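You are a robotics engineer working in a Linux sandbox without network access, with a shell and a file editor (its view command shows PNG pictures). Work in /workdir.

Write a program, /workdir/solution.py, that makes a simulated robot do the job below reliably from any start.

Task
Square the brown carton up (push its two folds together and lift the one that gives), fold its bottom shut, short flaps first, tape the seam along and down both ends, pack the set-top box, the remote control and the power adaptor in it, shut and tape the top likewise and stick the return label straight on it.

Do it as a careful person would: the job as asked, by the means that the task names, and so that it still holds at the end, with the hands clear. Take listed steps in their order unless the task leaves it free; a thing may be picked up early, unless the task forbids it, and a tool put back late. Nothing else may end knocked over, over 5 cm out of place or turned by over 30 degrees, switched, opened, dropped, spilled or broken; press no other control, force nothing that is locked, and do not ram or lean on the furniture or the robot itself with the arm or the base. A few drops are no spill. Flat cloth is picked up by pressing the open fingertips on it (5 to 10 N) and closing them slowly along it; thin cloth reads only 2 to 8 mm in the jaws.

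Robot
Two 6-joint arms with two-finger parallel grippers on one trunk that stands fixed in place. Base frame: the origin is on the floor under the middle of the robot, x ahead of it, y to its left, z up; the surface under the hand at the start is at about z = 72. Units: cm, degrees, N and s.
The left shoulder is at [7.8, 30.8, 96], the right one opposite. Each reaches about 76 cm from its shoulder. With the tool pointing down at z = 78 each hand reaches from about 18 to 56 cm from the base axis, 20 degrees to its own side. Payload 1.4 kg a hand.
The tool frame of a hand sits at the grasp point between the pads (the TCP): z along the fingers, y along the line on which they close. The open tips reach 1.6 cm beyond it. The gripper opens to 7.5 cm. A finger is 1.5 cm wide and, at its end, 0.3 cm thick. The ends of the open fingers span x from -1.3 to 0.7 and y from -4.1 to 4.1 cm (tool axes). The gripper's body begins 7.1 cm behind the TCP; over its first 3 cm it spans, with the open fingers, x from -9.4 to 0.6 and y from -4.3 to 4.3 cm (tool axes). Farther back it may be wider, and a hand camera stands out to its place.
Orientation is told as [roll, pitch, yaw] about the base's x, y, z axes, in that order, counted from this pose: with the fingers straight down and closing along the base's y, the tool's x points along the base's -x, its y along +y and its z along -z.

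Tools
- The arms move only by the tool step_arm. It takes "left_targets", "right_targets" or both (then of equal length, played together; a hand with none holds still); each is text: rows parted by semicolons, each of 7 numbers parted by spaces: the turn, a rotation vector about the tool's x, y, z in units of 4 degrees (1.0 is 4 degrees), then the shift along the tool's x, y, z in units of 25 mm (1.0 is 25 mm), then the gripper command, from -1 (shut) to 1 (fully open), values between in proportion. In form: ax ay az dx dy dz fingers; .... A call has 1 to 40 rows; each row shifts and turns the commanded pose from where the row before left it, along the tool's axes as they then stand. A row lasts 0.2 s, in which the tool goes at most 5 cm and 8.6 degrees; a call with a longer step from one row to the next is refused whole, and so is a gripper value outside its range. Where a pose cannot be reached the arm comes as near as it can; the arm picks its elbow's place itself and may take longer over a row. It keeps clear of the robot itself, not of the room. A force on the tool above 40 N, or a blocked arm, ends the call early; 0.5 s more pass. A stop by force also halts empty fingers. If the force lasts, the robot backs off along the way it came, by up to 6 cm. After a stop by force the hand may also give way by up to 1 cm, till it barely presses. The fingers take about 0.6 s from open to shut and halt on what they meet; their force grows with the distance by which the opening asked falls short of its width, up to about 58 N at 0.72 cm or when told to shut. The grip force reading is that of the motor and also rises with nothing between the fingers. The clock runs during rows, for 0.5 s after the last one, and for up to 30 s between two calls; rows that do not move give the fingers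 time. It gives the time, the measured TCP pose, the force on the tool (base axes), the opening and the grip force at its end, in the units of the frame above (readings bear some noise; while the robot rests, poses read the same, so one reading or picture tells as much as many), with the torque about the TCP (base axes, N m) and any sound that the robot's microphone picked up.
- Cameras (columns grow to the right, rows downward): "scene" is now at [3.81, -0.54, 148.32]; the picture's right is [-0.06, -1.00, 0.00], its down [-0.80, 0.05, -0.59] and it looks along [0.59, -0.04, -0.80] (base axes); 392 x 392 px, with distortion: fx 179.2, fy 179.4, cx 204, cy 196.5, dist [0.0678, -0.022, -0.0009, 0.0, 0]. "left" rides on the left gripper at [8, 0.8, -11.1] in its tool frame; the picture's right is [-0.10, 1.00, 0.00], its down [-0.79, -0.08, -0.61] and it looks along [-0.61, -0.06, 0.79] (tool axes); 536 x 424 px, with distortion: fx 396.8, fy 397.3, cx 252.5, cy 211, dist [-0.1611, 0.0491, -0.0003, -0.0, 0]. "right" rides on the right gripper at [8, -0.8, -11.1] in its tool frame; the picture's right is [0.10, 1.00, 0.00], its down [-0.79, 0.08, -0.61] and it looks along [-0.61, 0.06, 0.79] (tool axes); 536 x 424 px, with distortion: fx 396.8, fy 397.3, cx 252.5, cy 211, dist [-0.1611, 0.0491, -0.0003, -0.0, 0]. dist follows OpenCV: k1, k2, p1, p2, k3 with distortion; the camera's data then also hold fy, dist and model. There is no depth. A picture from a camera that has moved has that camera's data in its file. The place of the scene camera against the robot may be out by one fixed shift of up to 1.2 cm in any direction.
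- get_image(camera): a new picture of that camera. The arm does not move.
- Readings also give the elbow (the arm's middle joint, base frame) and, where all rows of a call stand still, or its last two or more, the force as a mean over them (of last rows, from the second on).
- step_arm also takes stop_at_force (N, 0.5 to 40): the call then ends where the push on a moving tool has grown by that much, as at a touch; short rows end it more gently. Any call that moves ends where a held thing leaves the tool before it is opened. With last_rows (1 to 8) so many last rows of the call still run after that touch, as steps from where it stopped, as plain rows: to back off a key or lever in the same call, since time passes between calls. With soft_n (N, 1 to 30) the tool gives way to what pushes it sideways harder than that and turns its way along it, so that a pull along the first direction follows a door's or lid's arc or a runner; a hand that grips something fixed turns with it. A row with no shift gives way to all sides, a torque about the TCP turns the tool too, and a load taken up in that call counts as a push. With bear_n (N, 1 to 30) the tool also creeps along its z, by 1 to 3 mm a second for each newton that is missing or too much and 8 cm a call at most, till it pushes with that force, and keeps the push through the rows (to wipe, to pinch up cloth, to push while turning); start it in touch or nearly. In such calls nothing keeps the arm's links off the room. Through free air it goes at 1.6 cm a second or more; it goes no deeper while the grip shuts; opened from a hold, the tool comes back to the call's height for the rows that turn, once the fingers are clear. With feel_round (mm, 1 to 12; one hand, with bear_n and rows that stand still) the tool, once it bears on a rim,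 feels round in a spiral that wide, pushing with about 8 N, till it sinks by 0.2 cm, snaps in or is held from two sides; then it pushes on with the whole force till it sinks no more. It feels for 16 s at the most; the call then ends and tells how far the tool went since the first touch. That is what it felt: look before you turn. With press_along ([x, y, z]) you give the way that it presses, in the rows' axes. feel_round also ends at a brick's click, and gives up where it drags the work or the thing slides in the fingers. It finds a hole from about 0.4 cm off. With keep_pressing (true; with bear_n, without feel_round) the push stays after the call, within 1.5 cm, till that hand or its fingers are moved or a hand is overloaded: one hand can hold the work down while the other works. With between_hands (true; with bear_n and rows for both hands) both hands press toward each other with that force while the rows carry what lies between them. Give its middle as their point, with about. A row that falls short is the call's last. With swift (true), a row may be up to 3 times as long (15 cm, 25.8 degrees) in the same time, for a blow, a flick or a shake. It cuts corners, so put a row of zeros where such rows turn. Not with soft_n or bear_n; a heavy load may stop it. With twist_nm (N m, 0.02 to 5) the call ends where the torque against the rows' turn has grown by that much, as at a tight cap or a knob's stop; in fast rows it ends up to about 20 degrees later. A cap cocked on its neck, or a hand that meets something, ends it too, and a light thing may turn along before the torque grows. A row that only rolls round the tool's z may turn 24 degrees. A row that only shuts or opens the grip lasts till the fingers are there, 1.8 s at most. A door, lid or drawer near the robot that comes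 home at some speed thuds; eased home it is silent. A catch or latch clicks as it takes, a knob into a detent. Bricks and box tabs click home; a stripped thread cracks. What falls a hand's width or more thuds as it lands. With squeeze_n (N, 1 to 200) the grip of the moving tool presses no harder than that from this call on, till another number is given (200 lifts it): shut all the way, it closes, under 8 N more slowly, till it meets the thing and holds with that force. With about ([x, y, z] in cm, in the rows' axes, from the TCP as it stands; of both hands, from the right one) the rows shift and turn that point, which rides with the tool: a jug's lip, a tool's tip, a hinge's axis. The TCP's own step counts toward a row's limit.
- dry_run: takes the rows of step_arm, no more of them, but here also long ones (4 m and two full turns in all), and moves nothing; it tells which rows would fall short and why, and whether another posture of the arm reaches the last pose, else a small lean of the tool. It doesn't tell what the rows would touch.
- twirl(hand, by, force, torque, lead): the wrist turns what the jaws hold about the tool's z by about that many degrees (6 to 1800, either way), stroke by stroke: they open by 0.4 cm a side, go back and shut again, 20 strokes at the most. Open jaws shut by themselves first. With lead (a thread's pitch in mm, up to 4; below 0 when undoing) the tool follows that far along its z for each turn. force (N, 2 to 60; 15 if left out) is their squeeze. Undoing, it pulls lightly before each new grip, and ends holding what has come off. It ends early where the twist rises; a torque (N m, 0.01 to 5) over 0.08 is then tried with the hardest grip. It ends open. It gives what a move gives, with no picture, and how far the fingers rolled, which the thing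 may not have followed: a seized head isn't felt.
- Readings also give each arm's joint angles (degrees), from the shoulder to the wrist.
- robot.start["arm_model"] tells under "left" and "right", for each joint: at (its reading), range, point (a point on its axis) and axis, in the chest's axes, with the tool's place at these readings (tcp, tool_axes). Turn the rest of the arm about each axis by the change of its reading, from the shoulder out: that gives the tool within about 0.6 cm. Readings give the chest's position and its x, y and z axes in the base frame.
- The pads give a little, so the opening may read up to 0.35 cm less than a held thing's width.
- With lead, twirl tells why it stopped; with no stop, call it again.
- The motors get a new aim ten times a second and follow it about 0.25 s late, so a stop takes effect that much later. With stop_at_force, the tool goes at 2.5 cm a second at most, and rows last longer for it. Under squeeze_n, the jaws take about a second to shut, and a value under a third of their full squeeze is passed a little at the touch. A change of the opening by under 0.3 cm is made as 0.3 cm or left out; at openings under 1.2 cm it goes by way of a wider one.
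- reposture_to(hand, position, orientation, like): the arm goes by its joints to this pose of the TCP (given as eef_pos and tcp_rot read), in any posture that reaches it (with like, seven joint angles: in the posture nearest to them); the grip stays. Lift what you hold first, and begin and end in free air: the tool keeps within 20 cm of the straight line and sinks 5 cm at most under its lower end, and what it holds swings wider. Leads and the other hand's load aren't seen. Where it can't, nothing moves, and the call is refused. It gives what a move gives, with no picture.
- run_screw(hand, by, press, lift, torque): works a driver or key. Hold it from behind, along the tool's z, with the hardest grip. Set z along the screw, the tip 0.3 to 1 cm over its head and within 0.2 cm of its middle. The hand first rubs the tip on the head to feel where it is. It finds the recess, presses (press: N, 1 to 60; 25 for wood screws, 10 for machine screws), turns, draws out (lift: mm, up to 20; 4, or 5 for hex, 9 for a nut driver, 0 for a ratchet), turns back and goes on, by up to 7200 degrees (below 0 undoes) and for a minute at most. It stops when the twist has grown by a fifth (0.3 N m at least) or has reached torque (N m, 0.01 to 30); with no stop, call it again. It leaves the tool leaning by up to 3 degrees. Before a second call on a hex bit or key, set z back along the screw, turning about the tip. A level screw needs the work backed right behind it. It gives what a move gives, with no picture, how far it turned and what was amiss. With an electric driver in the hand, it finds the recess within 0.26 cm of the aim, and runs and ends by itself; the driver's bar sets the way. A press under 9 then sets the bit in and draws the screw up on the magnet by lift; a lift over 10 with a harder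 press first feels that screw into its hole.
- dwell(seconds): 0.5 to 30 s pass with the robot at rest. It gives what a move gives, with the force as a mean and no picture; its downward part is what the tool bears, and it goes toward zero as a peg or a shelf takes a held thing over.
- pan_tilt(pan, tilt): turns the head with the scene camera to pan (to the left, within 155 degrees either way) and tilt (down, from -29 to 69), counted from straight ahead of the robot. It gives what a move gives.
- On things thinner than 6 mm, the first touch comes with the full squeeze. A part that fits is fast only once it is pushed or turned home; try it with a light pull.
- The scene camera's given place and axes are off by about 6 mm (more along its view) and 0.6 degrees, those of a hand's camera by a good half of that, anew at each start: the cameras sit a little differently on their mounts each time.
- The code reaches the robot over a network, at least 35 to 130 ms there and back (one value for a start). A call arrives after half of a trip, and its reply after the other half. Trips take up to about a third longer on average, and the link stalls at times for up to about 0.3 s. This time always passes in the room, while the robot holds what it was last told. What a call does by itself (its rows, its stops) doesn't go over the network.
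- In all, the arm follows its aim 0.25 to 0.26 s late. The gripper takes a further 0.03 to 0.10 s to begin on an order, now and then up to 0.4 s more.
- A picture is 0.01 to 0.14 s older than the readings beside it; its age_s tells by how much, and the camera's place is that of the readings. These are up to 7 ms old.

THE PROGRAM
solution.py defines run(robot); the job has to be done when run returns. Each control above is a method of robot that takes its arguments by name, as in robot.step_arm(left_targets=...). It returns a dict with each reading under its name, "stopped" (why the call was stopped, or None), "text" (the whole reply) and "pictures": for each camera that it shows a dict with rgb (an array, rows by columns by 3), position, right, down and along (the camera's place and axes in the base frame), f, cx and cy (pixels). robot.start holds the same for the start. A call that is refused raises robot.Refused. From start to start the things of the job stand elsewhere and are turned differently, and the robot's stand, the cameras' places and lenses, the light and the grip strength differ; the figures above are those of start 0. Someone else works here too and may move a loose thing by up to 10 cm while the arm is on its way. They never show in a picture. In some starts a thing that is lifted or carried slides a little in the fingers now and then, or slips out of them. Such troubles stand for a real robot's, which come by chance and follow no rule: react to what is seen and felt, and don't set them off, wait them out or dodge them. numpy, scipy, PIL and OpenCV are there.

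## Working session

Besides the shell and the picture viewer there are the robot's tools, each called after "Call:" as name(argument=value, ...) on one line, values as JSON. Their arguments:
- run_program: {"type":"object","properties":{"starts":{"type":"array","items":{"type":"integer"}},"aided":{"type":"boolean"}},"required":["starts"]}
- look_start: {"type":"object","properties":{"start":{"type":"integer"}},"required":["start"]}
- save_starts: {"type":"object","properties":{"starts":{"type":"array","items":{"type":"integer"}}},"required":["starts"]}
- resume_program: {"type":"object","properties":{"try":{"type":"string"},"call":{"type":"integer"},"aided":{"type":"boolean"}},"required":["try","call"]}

Start 0 reads:
t: 0.0
left_eef_pos: [29.37, 41.82, 98.23]
left_tcp_rot: [0.9, -0.1, 0.2]
left_force: [0.0, 0.1, -0.2]
left_ft_torque: [0.02, -0.01, 0.01]
left_opening: 7.5
left_finger_force: 0.0
left_joint angles: [-22.7, 6.0, 0.0, 97.7, 75.8, 90.7, -22.5]
left_elbow: [10.39, 31.8, 122.32]
right_eef_pos: [34.12, -19.84, 93.65]
right_tcp_rot: [0.6, -0.4, 0.1]
right_force: [0.6, -0.1, -0.2]
right_ft_torque: [0.01, -0.04, -0.01]
right_opening: 7.5
right_finger_force: 0.0
right_joint angles: [17.1, 15.2, 0.0, 97.2, 67.0, 89.6, 17.0]
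right_elbow: [14.5, -27.39, 121.51]
chest position: [-0.01, -0.0, 96.01]
chest axes: [[1.0, 0.0, 0.0], [0.0, 1.0, 0.0], [0.0, 0.0, 1.0]]
head pan, tilt: [-3.6, 53.5]
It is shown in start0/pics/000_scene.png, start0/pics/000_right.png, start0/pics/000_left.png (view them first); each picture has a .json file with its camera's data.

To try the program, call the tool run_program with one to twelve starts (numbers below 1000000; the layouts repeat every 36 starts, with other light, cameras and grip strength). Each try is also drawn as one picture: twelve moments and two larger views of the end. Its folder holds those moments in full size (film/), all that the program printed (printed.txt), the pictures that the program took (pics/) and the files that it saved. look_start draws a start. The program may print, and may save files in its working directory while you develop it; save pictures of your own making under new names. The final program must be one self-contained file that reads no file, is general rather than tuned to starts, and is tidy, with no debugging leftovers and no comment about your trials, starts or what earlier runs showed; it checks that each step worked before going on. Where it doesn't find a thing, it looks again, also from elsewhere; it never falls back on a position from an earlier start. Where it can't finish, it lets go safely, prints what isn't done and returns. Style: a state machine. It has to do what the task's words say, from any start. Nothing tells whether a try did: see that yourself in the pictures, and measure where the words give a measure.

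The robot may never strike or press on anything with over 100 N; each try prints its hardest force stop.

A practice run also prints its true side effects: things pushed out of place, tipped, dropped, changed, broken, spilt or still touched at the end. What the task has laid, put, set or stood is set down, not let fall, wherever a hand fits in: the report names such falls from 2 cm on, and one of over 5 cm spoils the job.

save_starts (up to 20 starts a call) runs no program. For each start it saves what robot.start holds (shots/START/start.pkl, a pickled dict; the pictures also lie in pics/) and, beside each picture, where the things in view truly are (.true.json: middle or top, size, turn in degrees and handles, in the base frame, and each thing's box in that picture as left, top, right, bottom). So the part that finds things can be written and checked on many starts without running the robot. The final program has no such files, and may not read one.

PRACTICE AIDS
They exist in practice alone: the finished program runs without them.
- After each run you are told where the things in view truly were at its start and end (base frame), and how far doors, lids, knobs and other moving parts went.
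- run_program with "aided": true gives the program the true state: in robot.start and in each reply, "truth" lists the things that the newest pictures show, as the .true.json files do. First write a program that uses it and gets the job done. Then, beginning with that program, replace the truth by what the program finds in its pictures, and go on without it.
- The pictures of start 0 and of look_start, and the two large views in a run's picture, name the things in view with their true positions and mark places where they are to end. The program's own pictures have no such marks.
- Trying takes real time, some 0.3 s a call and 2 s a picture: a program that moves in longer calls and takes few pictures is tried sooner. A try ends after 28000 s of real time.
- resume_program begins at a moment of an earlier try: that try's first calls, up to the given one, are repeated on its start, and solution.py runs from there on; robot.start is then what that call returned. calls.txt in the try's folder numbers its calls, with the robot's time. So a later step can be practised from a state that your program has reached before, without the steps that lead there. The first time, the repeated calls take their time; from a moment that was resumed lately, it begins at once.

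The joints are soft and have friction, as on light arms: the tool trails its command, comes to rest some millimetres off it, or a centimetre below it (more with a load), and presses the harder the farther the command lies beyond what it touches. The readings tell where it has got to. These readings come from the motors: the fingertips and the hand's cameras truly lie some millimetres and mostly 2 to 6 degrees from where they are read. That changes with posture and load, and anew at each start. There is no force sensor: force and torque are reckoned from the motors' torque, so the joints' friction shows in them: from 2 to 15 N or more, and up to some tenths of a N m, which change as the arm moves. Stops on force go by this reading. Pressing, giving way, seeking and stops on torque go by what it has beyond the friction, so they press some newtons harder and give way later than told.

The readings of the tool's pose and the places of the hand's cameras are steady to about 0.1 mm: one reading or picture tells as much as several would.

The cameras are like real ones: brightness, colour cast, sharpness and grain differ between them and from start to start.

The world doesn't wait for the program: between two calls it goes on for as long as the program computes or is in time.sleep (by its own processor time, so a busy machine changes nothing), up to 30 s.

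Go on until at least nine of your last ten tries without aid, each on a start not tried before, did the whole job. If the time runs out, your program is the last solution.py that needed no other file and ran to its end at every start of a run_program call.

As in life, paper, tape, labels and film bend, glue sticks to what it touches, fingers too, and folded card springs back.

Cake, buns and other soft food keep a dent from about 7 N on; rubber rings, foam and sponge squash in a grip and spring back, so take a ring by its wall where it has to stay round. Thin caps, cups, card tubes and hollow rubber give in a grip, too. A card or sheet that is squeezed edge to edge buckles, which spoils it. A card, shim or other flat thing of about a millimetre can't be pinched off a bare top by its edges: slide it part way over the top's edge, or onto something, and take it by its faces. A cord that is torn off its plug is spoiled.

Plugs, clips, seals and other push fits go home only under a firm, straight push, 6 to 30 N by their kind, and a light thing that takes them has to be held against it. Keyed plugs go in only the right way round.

```bash
cd /workdir; ls -laR . | head -50; cat start0/pics/*.json; nproc; free -g; python3 -V; python3 -c "import cv2, scipy, numpy; print(cv2.__version__, scipy.__version__, numpy.__version__)"
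```

```text
.:
total 16
drwxr-xr-x  4 agent agent 4096 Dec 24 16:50 .
drwxr-xr-x 22 root  root  4096 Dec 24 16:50 ..
drwxr-xr-x  2 agent agent 4096 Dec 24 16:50 pics
drwxr-xr-x  3 agent agent 4096 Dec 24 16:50 start0

./pics:
total 8
drwxr-xr-x 2 agent agent 4096 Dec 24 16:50 .
drwxr-xr-x 4 agent agent 4096 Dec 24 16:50 ..

./start0:
total 12
drwxr-xr-x 3 agent agent 4096 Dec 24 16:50 .
drwxr-xr-x 4 agent agent 4096 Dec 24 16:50 ..
drwxr-xr-x 2 agent agent 4096 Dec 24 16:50 pics

./start0/pics:
total 828
drwxr-xr-x 2 agent agent   4096 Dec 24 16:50 .
drwxr-xr-x 3 agent agent   4096 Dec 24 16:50 ..
-rw-r--r-- 1 agent agent    273 Jan  1  1970 000_left.json
-rw-r--r-- 1 agent agent 228950 Jan  1  1970 000_left.png
-rw-r--r-- 1 agent agent    274 Jan  1  1970 000_right.json
-rw-r--r-- 1 agent agent 347857 Jan  1  1970 000_right.png
-rw-r--r-- 1 agent agent    270 Jan  1  1970 000_scene.json
-rw-r--r-- 1 agent agent 246211 Jan  1  1970 000_scene.png
{"position": [21.32, 42.35, 109.33], "right": [0.0955, 0.9953, 0.0148], "down": [0.7866, -0.0846, 0.6117], "along": [0.6101, -0.0468, -0.791], "f": 396.8, "cx": 252.5, "cy": 211.0, "fy": 397.3, "dist": [-0.1611, 0.0491, -0.0003, -0.0, 0], "model": "radial", "age_s": 0.121}{"position": [26.08, -20.74, 104.66], "right": [-0.0986, 0.9951, 0.0093], "down": [0.7831, 0.0717, 0.6177], "along": [0.6141, 0.0681, -0.7863], "f": 396.8, "cx": 252.5, "cy": 211.0, "fy": 397.3, "dist": [-0.1611, 0.0491, -0.0003, -0.0, 0], "model": "radial", "age_s": 0.134}{"position": [3.81, -0.54, 148.32], "right": [-0.0634, -0.998, 0.0], "down": [-0.8023, 0.0509, -0.5948], "along": [0.5936, -0.0377, -0.8039], "f": 179.2, "cx": 204.0, "cy": 196.5, "fy": 179.4, "dist": [0.0678, -0.022, -0.0009, 0.0, 0], "model": "radial", "age_s": 0.126}2
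               total        used        free      shared  buff/cache   available
Mem:               3           0           3           0           0           3
Swap:              0           0           0
Python 3.13.15
4.12.0 1.16.1 2.3.5
```

View /workdir/start0/pics/000_scene.png

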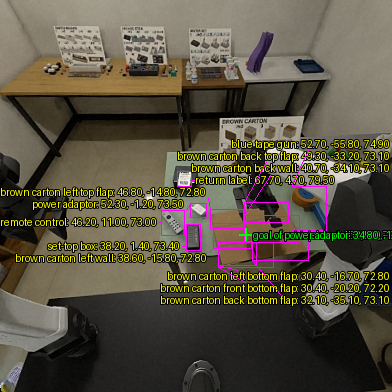

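View /workdir/start0/pics/000_right.png

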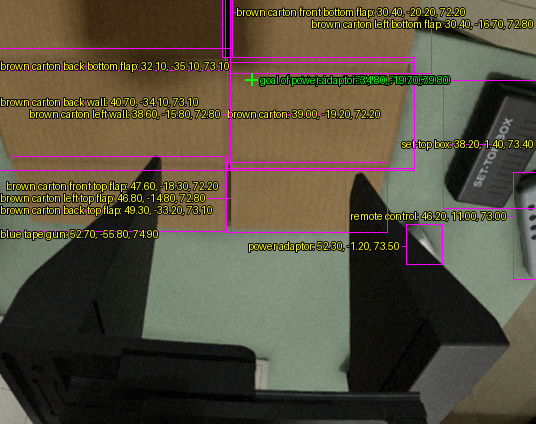

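View /workdir/start0/pics/000_left.png

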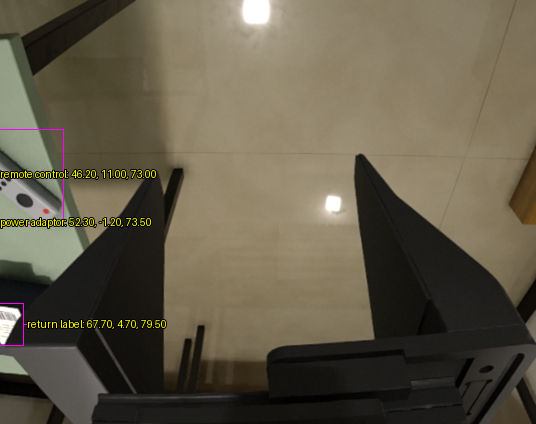

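Call:
save_starts(starts=[0,1,2,3,4,5,6,7,8,9,10,11,12,13,14,15,16,17,18,19])

```text
shots/0: start.pkl, pics/000_scene.true.json, pics/000_right.true.json, pics/000_left.true.json
shots/1: start.pkl, pics/000_scene.true.json, pics/000_right.true.json, pics/000_left.true.json
shots/2: start.pkl, pics/000_scene.true.json, pics/000_right.true.json, pics/000_left.true.json
shots/3: start.pkl, pics/000_scene.true.json, pics/000_right.true.json, pics/000_left.true.json
shots/4: start.pkl, pics/000_scene.true.json, pics/000_right.true.json, pics/000_left.true.json
shots/5: start.pkl, pics/000_scene.true.json, pics/000_right.true.json, pics/000_left.true.json
shots/6: start.pkl, pics/000_scene.true.json, pics/000_right.true.json, pics/000_left.true.json
shots/7: start.pkl, pics/000_scene.true.json, pics/000_right.true.json, pics/000_left.true.json
shots/8: start.pkl, pics/000_scene.true.json, pics/000_right.true.json, pics/000_left.true.json
shots/9: start.pkl, pics/000_scene.true.json, pics/000_right.true.json, pics/000_left.true.json
shots/10: start.pkl, pics/000_scene.true.json, pics/000_right.true.json, pics/000_left.true.json
shots/11: start.pkl, pics/000_scene.true.json, pics/000_right.true.json, pics/000_left.true.json
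shots/12: start.pkl, pics/000_scene.true.json, pics/000_right.true.json, pics/000_left.true.json
shots/13: start.pkl, pics/000_scene.true.json, pics/000_right.true.json, pics/000_left.true.json
shots/14: start.pkl, pics/000_scene.true.json, pics/000_right.true.json, pics/000_left.true.json
shots/15: start.pkl, pics/000_scene.true.json, pics/000_right.true.json, pics/000_left.true.json
shots/16: start.pkl, pics/000_scene.true.json, pics/000_right.true.json, pics/000_left.true.json
shots/17: start.pkl, pics/000_scene.true.json, pics/000_right.true.json, pics/000_left.true.json
shots/18: start.pkl, pics/000_scene.true.json, pics/000_right.true.json, pics/000_left.true.json
shots/19: start.pkl, pics/000_scene.true.json, pics/000_right.true.json, pics/000_left.true.json
```

Call:
look_start(start=1)

```text
t: 0.0
left_eef_pos: [28.81, 17.14, 101.4]
left_tcp_rot: [0.2, -0.4, -0.2]
left_force: [-0.5, -0.3, -0.8]
left_ft_torque: [-0.03, 0.0, -0.02]
left_opening: 7.49
left_finger_force: 0.0
left_joint angles: [25.5, 6.5, 0.0, 89.9, 83.3, 90.4, 25.4]
left_elbow: [10.49, 27.81, 122.18]
right_eef_pos: [30.56, -13.26, 98.81]
right_tcp_rot: [0.6, -0.2, 0.2]
right_force: [-0.3, -0.5, -0.3]
right_ft_torque: [0.02, 0.0, 0.01]
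right_opening: 7.49
right_finger_force: 0.1
right_joint angles: [29.8, 13.3, 0.0, 87.9, 78.4, 89.5, 29.7]
right_elbow: [13.01, -26.0, 121.71]
chest position: [-0.01, -0.01, 96.0]
chest axes: [[1.0, 0.0, 0.0], [0.0, 1.0, 0.0], [0.0, 0.0, 1.0]]
head pan, tilt: [-5.3, 61.9]
pictures: runs/002_start1/pics/000_scene.png, runs/002_start1/pics/000_right.png, runs/002_start1/pics/000_left.png
```

```bash
cd /workdir; cat shots/0/pics/000_scene.true.json; echo; python3 -c "
import pickle
d=pickle.load(open('shots/0/start.pkl','rb'))
for k,v in d.items():
    if k=='pictures':
        for c,p in v.items(): print(c,{a:(b if a!='rgb' else b.shape) for a,b in p.items()})
    else: print(k,repr(v))
"; ls -R shots/0 runs
```

```text
{"time_s": 0.0, "things": [{"name": "brown carton", "centre": [39.0, -19.2, 72.2], "size": [22.0, 9.6, 0.4], "yaw": -83.0, "tilt": 0, "foot_top_z": [72.0, 72.3]}, {"name": "set-top box", "centre": [38.2, 1.4, 73.4], "size": [11.0, 5.6, 2.8], "yaw": -180.0, "tilt": 0, "foot_top_z": [72.0, 74.8], "box": [186, 224, 200, 250]}, {"name": "brown carton inside", "top": [34.8, -19.7, 79.8], "size": [20.8, 13.8], "yaw": -83.0}, {"name": "remote control", "centre": [46.2, 11.0, 73.0], "size": [13.5, 3.8, 2.0], "yaw": 36.0, "tilt": 0, "foot_top_z": [72.0, 74.0], "box": [161, 210, 184, 235]}, {"name": "power adaptor", "centre": [52.3, -1.2, 73.5], "size": [7.9, 4.2, 3.0], "yaw": 46.0, "tilt": 0, "foot_top_z": [72.0, 75.0], "box": [190, 203, 206, 217]}, {"name": "return label", "centre": [67.7, 4.7, 79.5], "size": [6.0, 10.0, 0.0], "yaw": -96.0, "tilt": 0, "foot_top_z": [79.4, 79.6], "box": [177, 171, 191, 186]}, {"name": "brown carton left bottom flap", "centre": [30.4, -16.7, 72.8], "handles": [[27.7, -19.4, 72.9]], "moves": "turns", "axis": [0.11, -0.99, 0.03], "pivot":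 [34.2, -16.3, 72.8], "now": 0.0, "shut_open": [90.0, 0.0], "box": [218, 241, 256, 265]}, {"name": "brown carton left wall", "centre": [38.6, -15.8, 72.8], "moves": "turns", "axis": [-0.99, -0.11, 0.0], "pivot": [39.4, -23.2, 72.9], "now": 2.0, "shut_open": [90.0, 0.0], "box": [213, 223, 251, 248]}, {"name": "brown carton front bottom flap", "centre": [30.4, -20.2, 72.2], "handles": [[27.0, -17.0, 72.2]], "moves": "turns", "axis": [-0.11, 0.99, 0.0], "pivot": [34.2, -19.8, 72.2], "now": 0.0, "shut_open": [90.0, 0.0], "box": [218, 242, 273, 267]}, {"name": "brown carton left top flap", "centre": [46.8, -14.8, 72.8], "handles": [[49.7, -14.5, 72.8]], "moves": "turns", "axis": [-0.11, 0.99, -0.03], "pivot": [43.0, -15.2, 72.8], "now": 0.0, "shut_open": [90.0, 0.0], "box": [210, 209, 243, 228]}, {"name": "brown carton back bottom flap", "centre": [32.1, -35.1, 73.1], "handles": [[29.5, -39.0, 73.1]], "moves": "turns", "axis": [0.11, -0.99, 0.0], "pivot": [35.9, -34.7, 73.1], "now": 0.0, "shut_open": [90.0, 0.0], "box": [252, 234, 308, 260]}, {"name": "brown carton front top flap", "centre": [47.6, -18.3, 72.2], "handles": [[50.5, -17.9, 72.2]], "moves": "turns", "axis": [0.11, -0.99, 0.0], "pivot": [43.8, -18.7, 72.2], "now": 0.0, "shut_open": [90.0, 0.0]}, {"name": "brown carton back wall", "centre": [40.7, -34.1, 73.1], "moves": "turns", "axis": [-0.99, -0.11, 0.0], "pivot": [41.9, -45.1, 72.9], "now": 178.0, "shut_open": [90.0, 0.0], "box": [244, 215, 299, 242]}, {"name": "brown carton back top flap", "centre": [49.3, -33.2, 73.1], "handles": [[52.2, -32.8, 73.1]], "moves": "turns", "axis": [-0.11, 0.99, 0.0], "pivot": [45.5, -33.6, 73.1], "now": 0.0, "shut_open": [90.0, 0.0], "box": [244, 202, 288, 222]}, {"name": "blue tape gun", "centre": [52.7, -55.8, 74.9], "size": [30.7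, 12.5, 5.8], "yaw": 0.0, "tilt": 0, "foot_top_z": [72.0, 77.8], "handles": [[43.4, -57.5, 74.9]], "box": [291, 186, 326, 230]}]}
stopped None
text 't: 0.0\nleft_eef_pos: [29.37, 41.82, 98.23]\nleft_tcp_rot: [0.9, -0.1, 0.2]\nleft_force: [0.0, 0.1, -0.2]\nleft_ft_torque: [0.02, -0.01, 0.01]\nleft_opening: 7.5\nleft_finger_force: 0.0\nleft_joint angles: [-22.7, 6.0, 0.0, 97.7, 75.8, 90.7, -22.5]\nleft_elbow: [10.39, 31.8, 122.32]\nright_eef_pos: [34.12, -19.84, 93.65]\nright_tcp_rot: [0.6, -0.4, 0.1]\nright_force: [0.6, -0.1, -0.2]\nright_ft_torque: [0.01, -0.04, -0.01]\nright_opening: 7.5\nright_finger_force: 0.0\nright_joint angles: [17.1, 15.2, 0.0, 97.2, 67.0, 89.6, 17.0]\nright_elbow: [14.5, -27.39, 121.51]\nchest position: [-0.01, -0.0, 96.01]\nchest axes: [[1.0, 0.0, 0.0], [0.0, 1.0, 0.0], [0.0, 0.0, 1.0]]\nhead pan, tilt: [-3.6, 53.5]'
t 0.0
left_eef_pos [29.37, 41.82, 98.23]
left_tcp_rot [0.9, -0.1, 0.2]
left_force [0.0, 0.1, -0.2]
left_ft_torque [0.02, -0.01, 0.01]
left_opening 7.5
left_finger_force 0.0
left_joint angles [-22.7, 6.0, 0.0, 97.7, 75.8, 90.7, -22.5]
left_elbow [10.39, 31.8, 122.32]
right_eef_pos [34.12, -19.84, 93.65]
right_tcp_rot [0.6, -0.4, 0.1]
right_force [0.6, -0.1, -0.2]
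right_ft_torque [0.01, -0.04, -0.01]
right_opening 7.5
right_finger_force 0.0
right_joint angles [17.1, 15.2, 0.0, 97.2, 67.0, 89.6, 17.0]
right_elbow [14.5, -27.39, 121.51]
chest position [-0.01, -0.0, 96.01]
chest axes [[1.0, 0.0, 0.0], [0.0, 1.0, 0.0], [0.0, 0.0, 1.0]]
head pan, tilt [-3.6, 53.5]
scene {'position': array([  3.81,  -0.54, 148.32]), 'right': array([-0.0634, -0.998 ,  0.    ]), 'down': array([-0.8023,  0.0509, -0.5948]), 'along': array([ 0.5936, -0.0377, -0.8039]), 'f': 179.2, 'cx': 204.0, 'cy': 196.5, 'fy': 179.4, 'dist': array([ 0.0678, -0.022 , -0.0009,  0.    ,  0.    ]), 'model': 'radial', 'age_s': 0.126, 'rgb': (392, 392, 3)}
right {'position': array([ 26.08, -20.74, 104.66]), 'right': array([-0.0986,  0.9951,  0.0093]), 'down': array([0.7831, 0.0717, 0.6177]), 'along': array([ 0.6141,  0.0681, -0.7863]), 'f': 396.8, 'cx': 252.5, 'cy': 211.0, 'fy': 397.3, 'dist': array([-0.1611,  0.0491, -0.0003, -0.    ,  0.    ]), 'model': 'radial', 'age_s': 0.134, 'rgb': (424, 536, 3)}
left {'position': array([ 21.32,  42.35, 109.33]), 'right': array([0.0955, 0.9953, 0.0148]), 'down': array([ 0.7866, -0.0846,  0.6117]), 'along': array([ 0.6101, -0.0468, -0.791 ]), 'f': 396.8, 'cx': 252.5, 'cy': 211.0, 'fy': 397.3, 'dist': array([-0.1611,  0.0491, -0.0003, -0.    ,  0.    ]), 'model': 'radial', 'age_s': 0.121, 'rgb': (424, 536, 3)}
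arm_model {'left': {'at': [-22.66, 6.05, 0.0, 97.74, 75.79, 90.75, -22.49], 'range': [[-148.0, 173.0], [-88.0, 118.0], [0.0, 0.0], [2.0, 175.0], [-88.0, 88.0], [2.0, 178.0], [-118.0, 118.0]], 'point': [[6.0, 30.0, -4.09], [7.85, 30.77, 0.0], [7.85, 30.77, 0.0], [10.41, 31.84, 26.25], [33.69, 41.56, 26.24], [37.39, 43.1, 18.87], [33.75, 41.63, 15.31]], 'axis': [[0.0, 0.0, -1.0], [-0.3852, 0.9228, 0.0], [0.0, 0.0, 0.0], [-0.3852, 0.9228, 0.0], [-0.3852, 0.9228, 0.0], [0.9228, 0.3852, 0.0075], [-0.0019, -0.0149, 0.9999]], 'slides': [False, False, False, False, False, False, False], 'tcp': [29.37, 41.81, 2.21], 'tool_axes': [[-1.0, -0.003, -0.0019], [-0.003, 0.9999, 0.0149], [0.0019, 0.0149, -0.9999]]}, 'right': {'at': [17.13, 15.16, 0.0, 97.22, 67.05, 89.55, 17.03], 'range': [[-148.0, 173.0], [-88.0, 118.0], [0.0, 0.0], [2.0, 175.0], [-88.0, 88.0], [2.0, 178.0], [-118.0, 118.0]], 'point': [[6.0, -30.0, -4.09], [7.91, -29.41, 0.0], [7.91, -29.41, 0.0], [14.51, -27.38, 25.48], [38.34, -20.03, 21.7], [42.19, -18.85, 14.34], [38.44, -19.97, 10.77]], 'axis': [[0.0, 0.0, 1.0], [-0.2945, 0.9556, 0.0], [0.0, 0.0, 0.0], [-0.2945, 0.9556, 0.0], [-0.2945, 0.9556, 0.0], [-0.9556, -0.2945, -0.0101], [0.0073, 0.0105, -0.9999]], 'slides': [False, False, False, False, False, False, False], 'tcp': [34.13, -19.84, -2.36], 'tool_axes': [[-1.0, -0.0017, -0.0073], [-0.0018, 0.9999, 0.0104], [0.0073, 0.0105, -0.9999]]}}
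runs:
002_start1

runs/002_start1:
pics

runs/002_start1/pics:
000_left.json
000_left.png
000_right.json
000_right.png
000_scene.json
000_scene.png

shots/0:
pics
start.pkl

shots/0/pics:
000_left.json
000_left.png
000_left.true.json
000_right.json
000_right.png
000_right.true.json
000_scene.json
000_scene.png
000_scene.true.json
```

View /workdir/runs/002_start1/pics/000_scene.png

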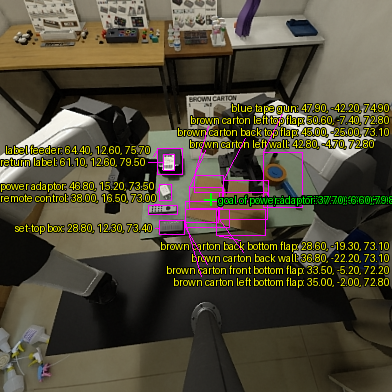

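Call:
save_starts(starts=[20,21,22,23,24,25,26,27,28,29,30,31,32,33,34,35])

```text
shots/20: start.pkl, pics/000_scene.true.json, pics/000_right.true.json, pics/000_left.true.json
shots/21: start.pkl, pics/000_scene.true.json, pics/000_right.true.json, pics/000_left.true.json
shots/22: start.pkl, pics/000_scene.true.json, pics/000_right.true.json, pics/000_left.true.json
shots/23: start.pkl, pics/000_scene.true.json, pics/000_right.true.json, pics/000_left.true.json
shots/24: start.pkl, pics/000_scene.true.json, pics/000_right.true.json, pics/000_left.true.json
shots/25: start.pkl, pics/000_scene.true.json, pics/000_right.true.json, pics/000_left.true.json
shots/26: start.pkl, pics/000_scene.true.json, pics/000_right.true.json, pics/000_left.true.json
shots/27: start.pkl, pics/000_scene.true.json, pics/000_right.true.json, pics/000_left.true.json
shots/28: start.pkl, pics/000_scene.true.json, pics/000_right.true.json, pics/000_left.true.json
shots/29: start.pkl, pics/000_scene.true.json, pics/000_right.true.json, pics/000_left.true.json
shots/30: start.pkl, pics/000_scene.true.json, pics/000_right.true.json, pics/000_left.true.json
shots/31: start.pkl, pics/000_scene.true.json, pics/000_right.true.json, pics/000_left.true.json
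shots/32: start.pkl, pics/000_scene.true.json, pics/000_right.true.json, pics/000_left.true.json
shots/33: start.pkl, pics/000_scene.true.json, pics/000_right.true.json, pics/000_left.true.json
shots/34: start.pkl, pics/000_scene.true.json, pics/000_right.true.json, pics/000_left.true.json
shots/35: start.pkl, pics/000_scene.true.json, pics/000_right.true.json, pics/000_left.true.json
```

```bash
cd /workdir; mkdir -p v; cat > summ.py <<'E'
import json,pickle,numpy as np,cv2,os
for s in range(36):
    if not os.path.exists(f'shots/{s}'): continue
    T={}
    for c in('scene','left','right'):
        for t in json.load(open(f'shots/{s}/pics/000_{c}.true.json'))['things']: T[t['name']]=t
    o=f'{s:2d} '
    for n in['brown carton','set-top box','remote control','power adaptor','return label','label feeder','blue tape gun']:
        if n in T:
            t=T[n]; o+=f"| {n[:3]} {t['centre'][0]:.0f},{t['centre'][1]:.0f},{t['centre'][2]:.0f} y{t['yaw']:.0f} "
        else: o+='| - '
    print(o)
for s in range(20):
    T={}
    for c in('scene','left','right'):
        for t in json.load(open(f'shots/{s}/pics/000_{c}.true.json'))['things']: T[t['name']]=t
    print(s,[T[n]['size'] if n in T else None for n in['brown carton','brown carton inside','set-top box','remote control','power adaptor','return label','label feeder','blue tape gun']])
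ims=[pickle.load(open(f'shots/{s}/start.pkl','rb'))['pictures']['scene']['rgb'] for s in range(12)]
m=np.vstack([np.hstack(ims[i*4:i*4+4]) for i in range(3)])
cv2.imwrite('v/m.png',m[...,::-1])
cv2.imwrite('v/s0.png',cv2.resize(ims[0][100:300,140:340,::-1],None,fx=5,fy=5,interpolation=cv2.INTER_CUBIC))
E
python3 summ.py
```

```text
 0 | bro 39,-19,72 y-83 | set 38,1,73 y-180 | rem 46,11,73 y36 | pow 52,-1,74 y46 | ret 68,5,80 y-96 | - | blu 53,-56,75 y0 
 1 | bro 42,-8,72 y-109 | set 29,12,73 y-92 | rem 38,16,73 y-92 | pow 47,15,74 y-157 | ret 61,13,80 y-91 | lab 64,13,76 y-91 | blu 48,-42,75 y13 
 2 | - | set 27,12,73 y79 | rem 44,14,73 y-1 | pow 39,6,74 y-13 | ret 58,9,80 y-99 | - | blu 45,-50,75 y7 
 3 | bro 49,-9,72 y-90 | set 42,9,73 y-4 | rem 45,19,73 y-18 | pow 53,9,74 y-86 | ret 64,13,80 y-90 | - | - 
 4 | bro 49,-9,72 y-90 | set 36,10,73 y-129 | rem 53,22,73 y11 | pow 46,7,74 y-59 | ret 64,13,80 y-90 | lab 67,13,76 y-90 | blu 53,-47,75 y10 
 5 | bro 51,-22,72 y-66 | set 38,2,73 y-166 | rem 47,13,73 y-15 | pow 54,1,74 y9 | ret 68,0,80 y-61 | - | - 
 6 | bro 44,-9,72 y-90 | set 45,8,73 y93 | rem 44,18,73 y3 | pow 61,-0,74 y-126 | ret 59,13,80 y-90 | lab 62,13,76 y-90 | - 
 7 | bro 48,-10,72 y-100 | set 46,10,73 y164 | rem 61,18,73 y33 | pow 64,6,74 y103 | ret 74,13,80 y-89 | - | blu 59,-42,75 y8 
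 8 | - | set 31,1,73 y-86 | rem 48,11,73 y14 | pow 46,-4,74 y-127 | ret 59,-1,80 y-113 | - | - 
 9 | - | set 33,1,73 y-174 | rem 52,4,73 y1 | pow 57,-9,74 y-148 | ret 62,4,80 y-91 | - | blu 50,-52,75 y23 
10 | bro 48,-8,72 y-96 | set 36,12,73 y-87 | rem 48,18,73 y-9 | pow 47,11,74 y-167 | ret 66,14,80 y-108 | - | blu 51,-45,75 y25 
11 | - | set 32,15,73 y-170 | rem 43,26,73 y6 | pow 47,14,74 y48 | ret 60,16,80 y-82 | lab 64,17,76 y-82 | blu 50,-39,75 y4 
12 | bro 51,-15,72 y-94 | set 44,4,73 y-4 | rem 59,18,73 y-175 | pow 55,10,74 y98 | ret 75,5,80 y-79 | - | - 
13 | bro 37,-15,72 y-112 | set 26,10,73 y-70 | rem 42,16,73 y12 | pow 44,5,74 y-119 | ret 53,4,80 y-101 | lab 56,4,76 y-101 | - 
14 | bro 41,-13,72 y-88 | set 30,12,73 y117 | rem 45,20,73 y17 | pow 48,7,74 y150 | ret 62,11,80 y-73 | lab 65,12,76 y-73 | blu 52,-46,75 y-2 
15 | bro 51,-10,72 y-82 | set 42,16,73 y115 | rem 58,19,73 y171 | pow 60,10,74 y-86 | ret 72,14,80 y-110 | - | - 
16 | bro 45,-27,72 y1 | set 35,-3,73 y25 | rem 36,11,73 y17 | pow 54,-8,74 y-162 | ret 52,9,80 y-90 | - | blu 53,-53,75 y19 
17 | bro 42,-25,72 y-75 | set 36,-6,73 y13 | rem 36,5,73 y16 | pow 52,-3,74 y-176 | ret 62,2,80 y-93 | - | - 
18 | - | set 39,11,73 y14 | rem 43,21,73 y-173 | pow 55,20,74 y-97 | ret 64,13,80 y-101 | lab 67,12,76 y-101 | blu 51,-49,75 y6 
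19 | bro 49,-19,72 y-90 | set 42,-1,73 y-4 | rem 47,8,73 y-18 | pow 53,-1,74 y-86 | ret 64,3,80 y-90 | - | blu 53,-57,75 y10 
20 | bro 54,-19,72 y-90 | set 46,-1,73 y-4 | rem 54,8,73 y3 | pow 56,-2,74 y-91 | ret 69,3,80 y-90 | - | blu 58,-57,75 y10 
21 | bro 52,-21,72 y-73 | set 45,-0,73 y-6 | rem 44,10,73 y-160 | pow 57,0,74 y-74 | ret 65,0,80 y-93 | - | - 
22 | bro 44,-28,72 y-67 | set 34,-6,73 y5 | rem 34,5,73 y175 | pow 44,-6,74 y-91 | ret 60,-4,80 y-108 | lab 63,-5,76 y-108 | blu 53,-58,75 y9 
23 | bro 51,-16,72 y-88 | set 45,3,73 y13 | rem 44,16,73 y15 | pow 56,3,74 y-94 | ret 71,5,80 y-84 | - | blu 58,-52,75 y2 
24 | bro 49,-9,72 y-90 | set 36,9,73 y74 | rem 53,23,73 y175 | pow 54,12,74 y-7 | ret 64,13,80 y-90 | lab 67,13,76 y-90 | blu 53,-47,75 y10 
25 | bro 50,-10,72 y-79 | set 48,11,73 y116 | rem 46,22,73 y-160 | pow 70,-10,74 y-78 | ret 60,14,80 y-106 | - | - 
26 | bro 52,-9,72 y-82 | set 64,9,73 y162 | rem 57,21,73 y16 | pow 50,11,74 y-90 | ret 78,13,80 y-103 | - | - 
27 | bro 46,-11,72 y-69 | set 45,12,73 y-2 | rem 54,20,73 y178 | pow 69,-9,74 y-105 | ret 67,15,80 y-87 | - | - 
28 | bro 38,-25,72 y-77 | set 34,3,73 y-62 | rem 48,8,73 y176 | pow 46,-1,74 y-65 | ret 59,-6,80 y-73 | - | blu 54,-62,75 y12 
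29 | bro 47,-8,72 y-61 | set 39,9,73 y11 | rem 39,22,73 y173 | pow 52,16,74 y-171 | ret 64,12,80 y-111 | lab 67,11,76 y-111 | - 
30 | bro 46,-14,72 y-94 | set 55,5,73 y-124 | rem 52,18,73 y-2 | pow 41,14,74 y-99 | ret 68,9,80 y-105 | lab 72,8,76 y-105 | - 
31 | bro 47,-9,72 y-79 | set 41,9,73 y9 | rem 43,21,73 y14 | pow 53,9,74 y-86 | ret 64,15,80 y-110 | - | blu 52,-45,75 y19 
32 | bro 39,-4,72 y-90 | set 33,22,73 y-95 | rem 46,24,73 y103 | pow 55,4,74 y117 | ret 54,18,80 y-90 | lab 57,18,76 y-90 | - 
33 | bro 50,-22,72 y-111 | set 32,1,73 y-75 | rem 45,9,73 y-14 | pow 42,-2,74 y123 | ret 59,3,80 y-72 | lab 62,4,76 y-72 | blu 47,-57,75 y5 
34 | bro 39,-4,72 y-90 | set 32,12,73 y-8 | rem 31,27,73 y1 | pow 44,13,74 y-22 | ret 54,18,80 y-90 | lab 57,18,76 y-90 | blu 43,-42,75 y10 
35 | bro 50,-26,72 y-99 | set 46,-6,73 y-19 | rem 45,5,73 y-158 | pow 60,-0,74 y91 | ret 68,-3,80 y-107 | - | - 
0 [[22.0, 9.6, 0.4], [20.8, 13.8], [11.0, 5.6, 2.8], [13.5, 3.8, 2.0], [7.9, 4.2, 3.0], [6.0, 10.0, 0.0], None, [30.7, 12.5, 5.8]]
1 [[22.0, 9.6, 0.4], [20.8, 13.8], [11.0, 5.6, 2.8], [13.5, 3.8, 2.0], [7.9, 4.2, 3.0], [6.0, 10.0, 0.0], [12.0, 11.8, 7.5], [30.7, 12.5, 5.8]]
2 [None, [20.8, 13.8], [11.0, 5.6, 2.8], [13.5, 3.8, 2.0], [7.9, 4.2, 3.0], [6.0, 10.0, 0.0], None, [30.7, 12.5, 5.8]]
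3 [[22.0, 9.6, 0.4], [20.8, 13.8], [11.0, 5.6, 2.8], [13.5, 3.8, 2.0], [7.9, 4.2, 3.0], [6.0, 10.0, 0.0], None, None]
4 [[22.0, 9.6, 0.4], [20.8, 13.8], [11.0, 5.6, 2.8], [13.5, 3.8, 2.0], [7.9, 4.2, 3.0], [6.0, 10.0, 0.0], [12.0, 11.8, 7.5], [30.7, 12.5, 5.8]]
5 [[22.0, 9.6, 0.4], [20.8, 13.8], [11.0, 5.6, 2.8], [13.5, 3.8, 2.0], [7.9, 4.2, 3.0], [6.0, 10.0, 0.0], None, None]
6 [[22.0, 9.6, 0.4], [20.8, 13.8], [11.0, 5.6, 2.8], [13.5, 3.8, 2.0], [7.9, 4.2, 3.0], [6.0, 10.0, 0.0], [12.0, 11.8, 7.5], None]
7 [[22.0, 9.6, 0.4], [20.8, 13.8], [11.0, 5.6, 2.8], [13.5, 3.8, 2.0], [7.9, 4.2, 3.0], [6.0, 10.0, 0.0], None, [30.7, 12.5, 5.8]]
8 [None, [20.8, 13.8], [11.0, 5.6, 2.8], [13.5, 3.8, 2.0], [7.9, 4.2, 3.0], [6.0, 10.0, 0.0], None, None]
9 [None, [20.8, 13.8], [11.0, 5.6, 2.8], [13.5, 3.8, 2.0], [7.9, 4.2, 3.0], [6.0, 10.0, 0.0], None, [30.7, 12.5, 5.8]]
10 [[22.0, 9.6, 0.4], [20.8, 13.8], [11.0, 5.6, 2.8], [13.5, 3.8, 2.0], [7.9, 4.2, 3.0], [6.0, 10.0, 0.0], None, [30.7, 12.5, 5.8]]
11 [None, [20.8, 13.8], [11.0, 5.6, 2.8], [13.5, 3.8, 2.0], [7.9, 4.2, 3.0], [6.0, 10.0, 0.0], [12.0, 11.8, 7.5], [30.7, 12.5, 5.8]]
12 [[22.0, 9.6, 0.4], [20.8, 13.8], [11.0, 5.6, 2.8], [13.5, 3.8, 2.0], [7.9, 4.2, 3.0], [6.0, 10.0, 0.0], None, None]
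13 [[22.0, 9.6, 0.4], [20.8, 13.8], [11.0, 5.6, 2.8], [13.5, 3.8, 2.0], [7.9, 4.2, 3.0], [6.0, 10.0, 0.0], [12.0, 11.8, 7.5], None]
14 [[22.0, 9.6, 0.4], [20.8, 13.8], [11.0, 5.6, 2.8], [13.5, 3.8, 2.0], [7.9, 4.2, 3.0], [6.0, 10.0, 0.0], [12.0, 11.8, 7.5], [30.7, 12.5, 5.8]]
15 [[22.0, 9.6, 0.4], [20.8, 13.8], [11.0, 5.6, 2.8], [13.5, 3.8, 2.0], [7.9, 4.2, 3.0], [6.0, 10.0, 0.0], None, None]
16 [[22.0, 9.6, 0.4], [20.8, 13.8], [11.0, 5.6, 2.8], [13.5, 3.8, 2.0], [7.9, 4.2, 3.0], [6.0, 10.0, 0.0], None, [30.7, 12.5, 5.8]]
17 [[22.0, 9.6, 0.4], [20.8, 13.8], [11.0, 5.6, 2.8], [13.5, 3.8, 2.0], [7.9, 4.2, 3.0], [6.0, 10.0, 0.0], None, None]
18 [None, [20.8, 13.8], [11.0, 5.6, 2.8], [13.5, 3.8, 2.0], [7.9, 4.2, 3.0], [6.0, 10.0, 0.0], [12.0, 11.8, 7.5], [30.7, 12.5, 5.8]]
19 [[22.0, 9.6, 0.4], [20.8, 13.8], [11.0, 5.6, 2.8], [13.5, 3.8, 2.0], [7.9, 4.2, 3.0], [6.0, 10.0, 0.0], None, [30.7, 12.5, 5.8]]
```

View /workdir/v/m.png

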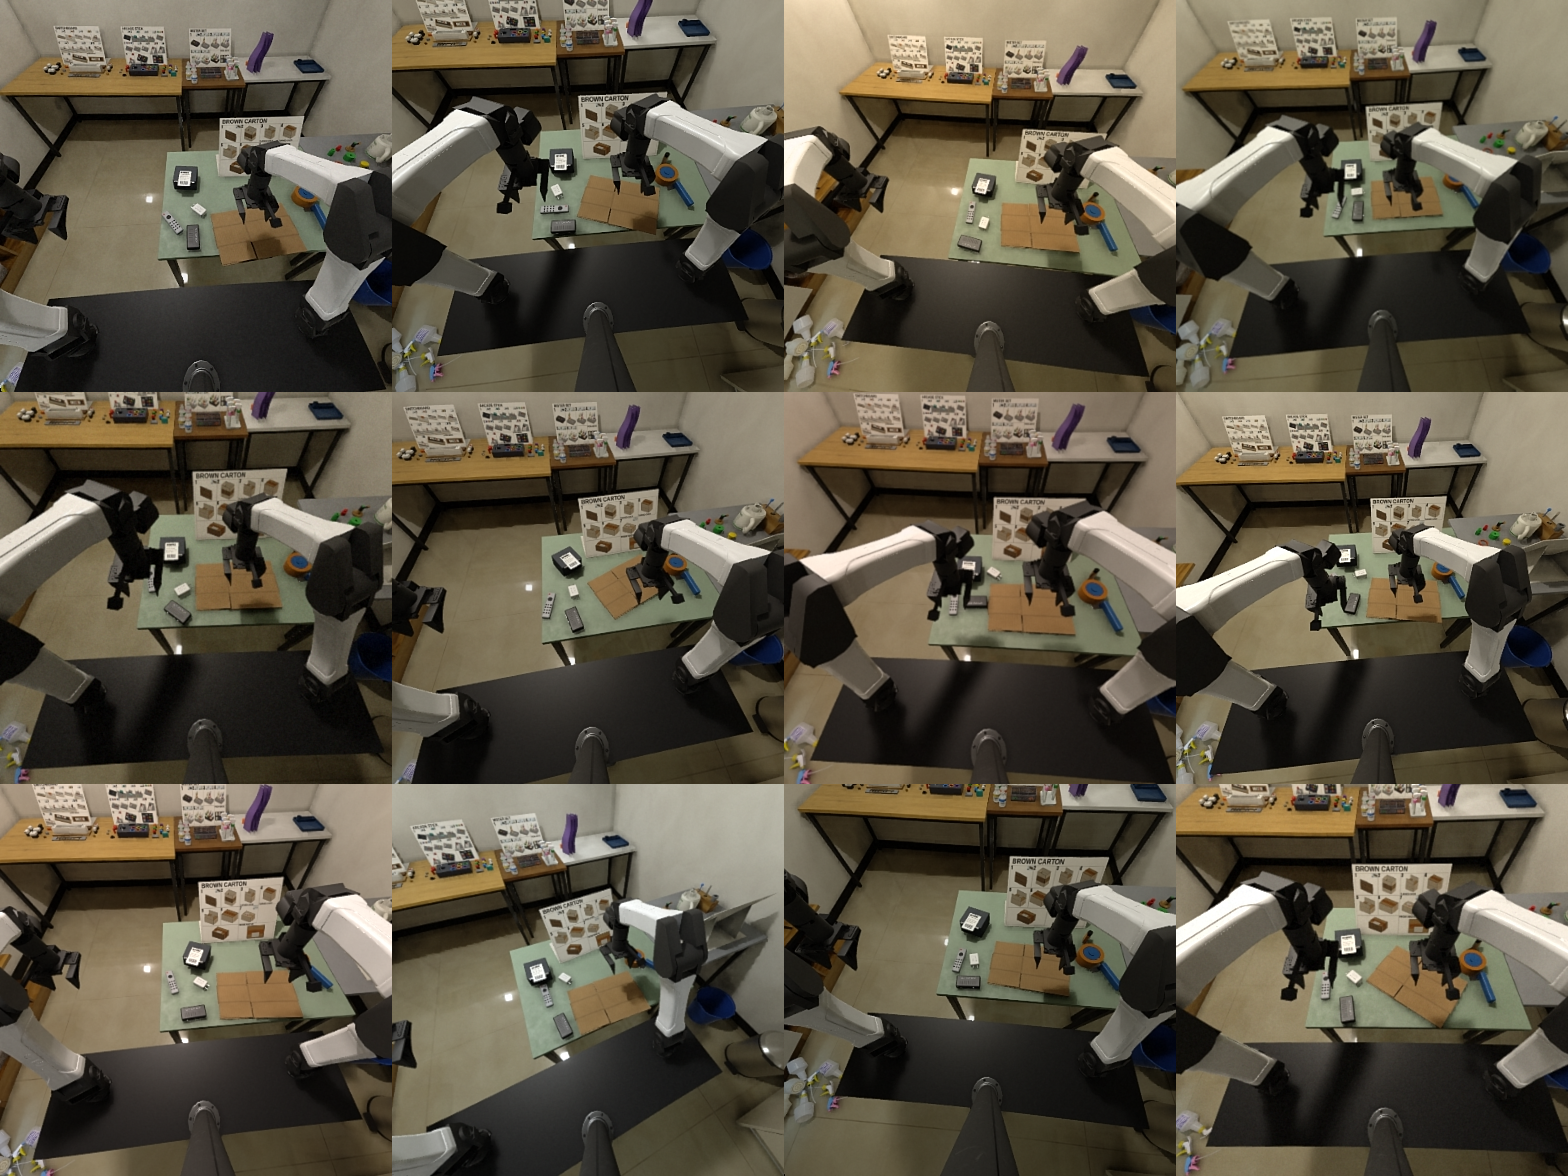

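View /workdir/v/s0.png

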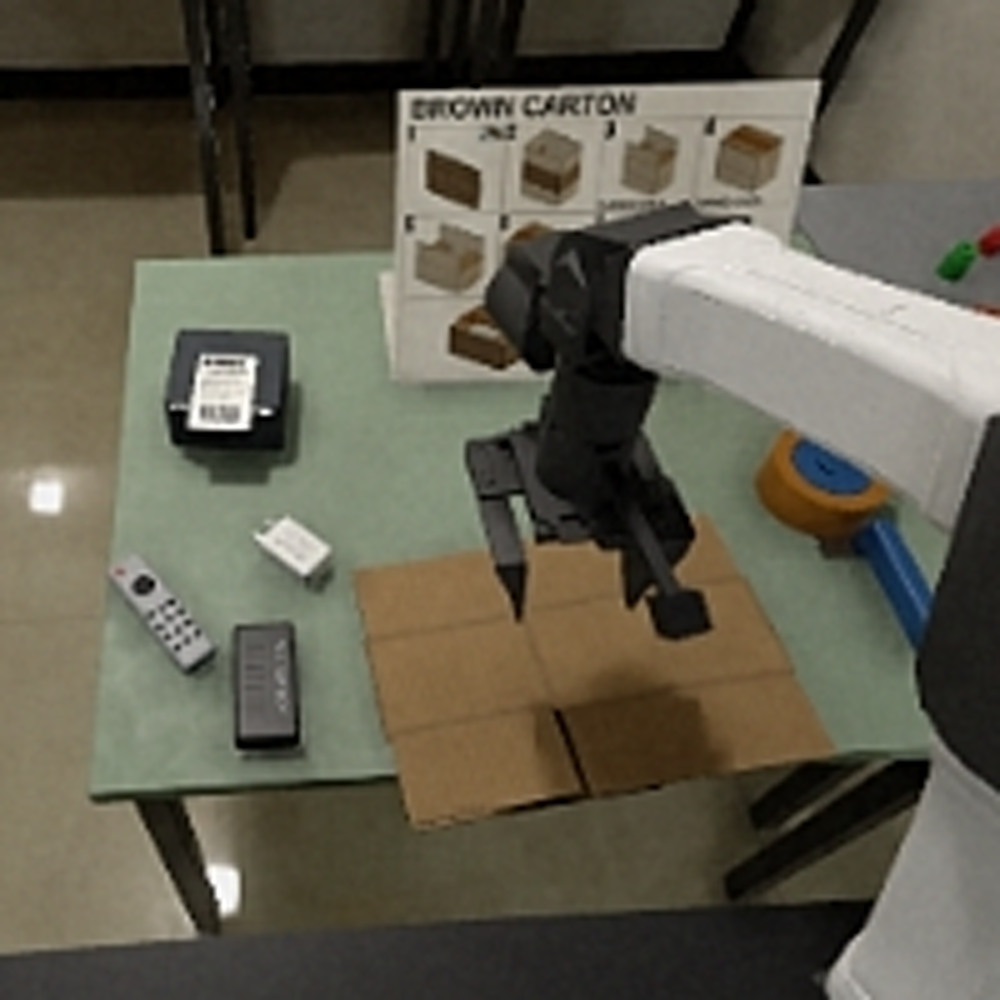

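```bash
cd /workdir; cat > kin0.py <<'E'
import pickle,numpy as np
from scipy.spatial.transform import Rotation as Rot
np.set_printoptions(precision=3,suppress=True)
for s in (0,1,2):
  d=pickle.load(open(f'shots/{s}/start.pkl','rb'))
  for h in('left','right'):
    m=d['arm_model'][h]
    P=np.array(m['point']);A=np.array(m['axis']);t=np.array(m['tcp']);R=np.array(m['tool_axes']).T
    for i in range(7):
        if i==2: continue
        r=Rot.from_rotvec(-A[i]/np.linalg.norm(A[i])*np.radians(m['at'][i])).as_matrix()
        P[i+1:]=(P[i+1:]-P[i])@r.T+P[i];A[i+1:]=A[i+1:]@r.T;t=r@(t-P[i])+P[i];R=r@R
    if s==0: print(h);print(P);print(A);print(R)
    print(t)
E
python3 kin0.py; python3 - <<'E'
import json
for s in (16,11):
  for c in ('scene',):
    for t in json.load(open(f'/workdir/shots/{s}/pics/000_{c}.true.json'))['things']:
        if 'carton' in t['name']: print(s,t)
E
```

```text
left
[[ 6.    30.    -4.09 ]
 [ 8.004 29.998  0.   ]
 [ 8.004 29.998  0.   ]
 [ 7.996 29.999 26.396]
 [ 1.993 30.002 50.899]
 [-1.961 29.998 58.298]
 [ 1.991 26.467 58.298]]
[[ 0.  0. -1.]
 [ 0.  1.  0.]
 [ 0.  0.  0.]
 [ 0.  1. -0.]
 [ 0.  1. -0.]
 [-1.  0. -0.]
 [ 0.  1.  0.]]
[[ 1. -0. -0.]
 [-0. -0. -1.]
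 [ 0.  1. -0.]]
[ 6.395 13.374 58.296]
right
[[  6.    -30.     -4.09 ]
 [  7.999 -29.999   0.   ]
 [  7.999 -29.999   0.   ]
 [  8.    -30.003  26.399]
 [  2.001 -29.997  50.898]
 [ -1.953 -30.003  58.297]
 [  1.997 -26.472  58.292]]
[[ 0.  0.  1.]
 [ 0.  1.  0.]
 [ 0.  0.  0.]
 [ 0.  1.  0.]
 [ 0.  1.  0.]
 [ 1. -0.  0.]
 [ 0.  1. -0.]]
[[ 1.  0.  0.]
 [-0.  0.  1.]
 [ 0. -1. -0.]]
[  6.403 -13.374  58.292]
[ 6.407 13.366 58.294]
[  6.408 -13.364  58.311]
[ 6.407 13.365 58.295]
[  6.39  -13.369  58.303]
16 {'name': 'brown carton', 'centre': [44.7, -26.7, 72.2], 'size': [22.0, 9.6, 0.4], 'yaw': 1.0, 'tilt': 0, 'foot_top_z': [72.0, 72.3]}
16 {'name': 'brown carton inside', 'top': [44.7, -30.9, 79.8], 'size': [20.8, 13.8], 'yaw': 1.0}
16 {'name': 'brown carton left bottom flap', 'centre': [41.2, -35.0, 72.8], 'handles': [[43.7, -37.9, 72.9]], 'moves': 'turns', 'axis': [1.0, 0.01, 0.03], 'pivot': [41.2, -31.2, 72.8], 'now': 0.0, 'shut_open': [90.0, 0.0], 'box': [220, 198, 245, 223]}
16 {'name': 'brown carton left wall', 'centre': [41.2, -26.7, 72.8], 'moves': 'turns', 'axis': [0.01, -1.0, 0.0], 'pivot': [48.7, -26.7, 72.9], 'now': 2.0, 'shut_open': [90.0, 0.0], 'box': [207, 202, 233, 229]}
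16 {'name': 'brown carton front bottom flap', 'centre': [44.8, -35.3, 72.2], 'handles': [[41.2, -38.4, 72.2]], 'moves': 'turns', 'axis': [-1.0, -0.01, 0.0], 'pivot': [44.7, -31.5, 72.2], 'now': 0.0, 'shut_open': [90.0, 0.0]}
16 {'name': 'brown carton left top flap', 'centre': [41.1, -18.5, 72.8], 'handles': [[41.0, -15.5, 72.8]], 'moves': 'turns', 'axis': [-1.0, -0.01, -0.03], 'pivot': [41.1, -22.3, 72.8], 'now': 0.0, 'shut_open': [90.0, 0.0], 'box': [194, 207, 217, 234]}
16 {'name': 'brown carton front top flap', 'centre': [44.6, -18.1, 72.2], 'handles': [[44.5, -15.1, 72.2]], 'moves': 'turns', 'axis': [1.0, 0.01, 0.0], 'pivot': [44.6, -21.9, 72.2], 'now': 0.0, 'shut_open': [90.0, 0.0], 'box': [189, 203, 216, 235]}
16 {'name': 'brown carton back bottom flap', 'centre': [59.7, -35.2, 73.1], 'handles': [[63.3, -38.1, 73.1]], 'moves': 'turns', 'axis': [1.0, 0.01, 0.0], 'pivot': [59.7, -31.4, 73.1], 'now': 0.0, 'shut_open': [90.0, 0.0], 'box': [207, 173, 233, 201]}
16 {'name': 'brown carton back wall', 'centre': [59.7, -26.6, 73.1], 'moves': 'turns', 'axis': [0.01, -1.0, 0.0], 'pivot': [70.7, -26.4, 72.9], 'now': 178.0, 'shut_open': [90.0, 0.0], 'box': [193, 176, 221, 207]}
16 {'name': 'brown carton back top flap', 'centre': [59.6, -17.9, 73.1], 'handles': [[59.5, -15.0, 73.1]], 'moves': 'turns', 'axis': [-1.0, -0.01, 0.0], 'pivot': [59.6, -21.7, 73.1], 'now': 0.0, 'shut_open': [90.0, 0.0], 'box': [182, 180, 206, 210]}
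11 {'name': 'brown carton inside', 'top': [46.0, -5.1, 79.8], 'size': [20.8, 13.8], 'yaw': -125.0}
11 {'name': 'brown carton back bottom flap', 'centre': [33.7, -14.7, 73.1], 'handles': [[29.2, -15.9, 73.1]], 'moves': 'turns', 'axis': [-0.58, -0.81, 0.0], 'pivot': [36.8, -17.0, 73.1], 'now': 0.0, 'shut_open': [90.0, 0.0], 'box': [218, 201, 273, 245]}
11 {'name': 'brown carton right bottom flap', 'centre': [32.0, -17.8, 72.4], 'handles': [[30.9, -14.2, 72.4]], 'moves': 'turns', 'axis': [0.58, 0.81, -0.03], 'pivot': [35.1, -20.0, 72.4], 'now': -0.0, 'shut_open': [90.0, 0.0]}
11 {'name': 'brown carton back wall', 'centre': [40.7, -19.7, 73.1], 'moves': 'turns', 'axis': [-0.81, 0.58, 0.0], 'pivot': [34.4, -28.7, 72.9], 'now': 178.0, 'shut_open': [90.0, 0.0], 'box': [227, 188, 285, 230]}
11 {'name': 'brown carton front bottom flap', 'centre': [42.4, -2.5, 72.2], 'handles': [[42.0, 2.1, 72.2]], 'moves': 'turns', 'axis': [0.58, 0.81, 0.0], 'pivot': [45.5, -4.7, 72.2], 'now': 0.0, 'shut_open': [90.0, 0.0], 'box': [190, 196, 231, 223]}
11 {'name': 'brown carton left bottom flap', 'centre': [44.7, 0.1, 72.8], 'handles': [[40.9, -0.1, 72.9]], 'moves': 'turns', 'axis': [-0.58, -0.81, 0.03], 'pivot': [47.9, -2.1, 72.8], 'now': 0.0, 'shut_open': [90.0, 0.0], 'box': [190, 184, 227, 213]}
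11 {'name': 'brown carton back top flap', 'centre': [47.8, -24.8, 73.1], 'handles': [[50.2, -26.5, 73.1]], 'moves': 'turns', 'axis': [0.58, 0.81, 0.0], 'pivot': [44.7, -22.5, 73.1], 'now': 0.0, 'shut_open': [90.0, 0.0], 'box': [243, 178, 292, 211]}
11 {'name': 'brown carton left wall', 'centre': [51.5, -4.7, 72.8], 'moves': 'turns', 'axis': [-0.81, 0.58, 0.0], 'pivot': [47.1, -10.8, 72.9], 'now': 2.0, 'shut_open': [90.0, 0.0], 'box': [200, 171, 235, 201]}
11 {'name': 'brown carton front top flap', 'centre': [56.5, -12.5, 72.2], 'handles': [[58.9, -14.3, 72.2]], 'moves': 'turns', 'axis': [-0.58, -0.81, 0.0], 'pivot': [53.3, -10.3, 72.2], 'now': 0.0, 'shut_open': [90.0, 0.0]}
11 {'name': 'brown carton left top flap', 'centre': [58.2, -9.5, 72.8], 'handles': [[60.6, -11.2, 72.8]], 'moves': 'turns', 'axis': [0.58, 0.81, -0.03], 'pivot': [55.1, -7.2, 72.8], 'now': 0.0, 'shut_open': [90.0, 0.0], 'box': [212, 162, 245, 184]}
```

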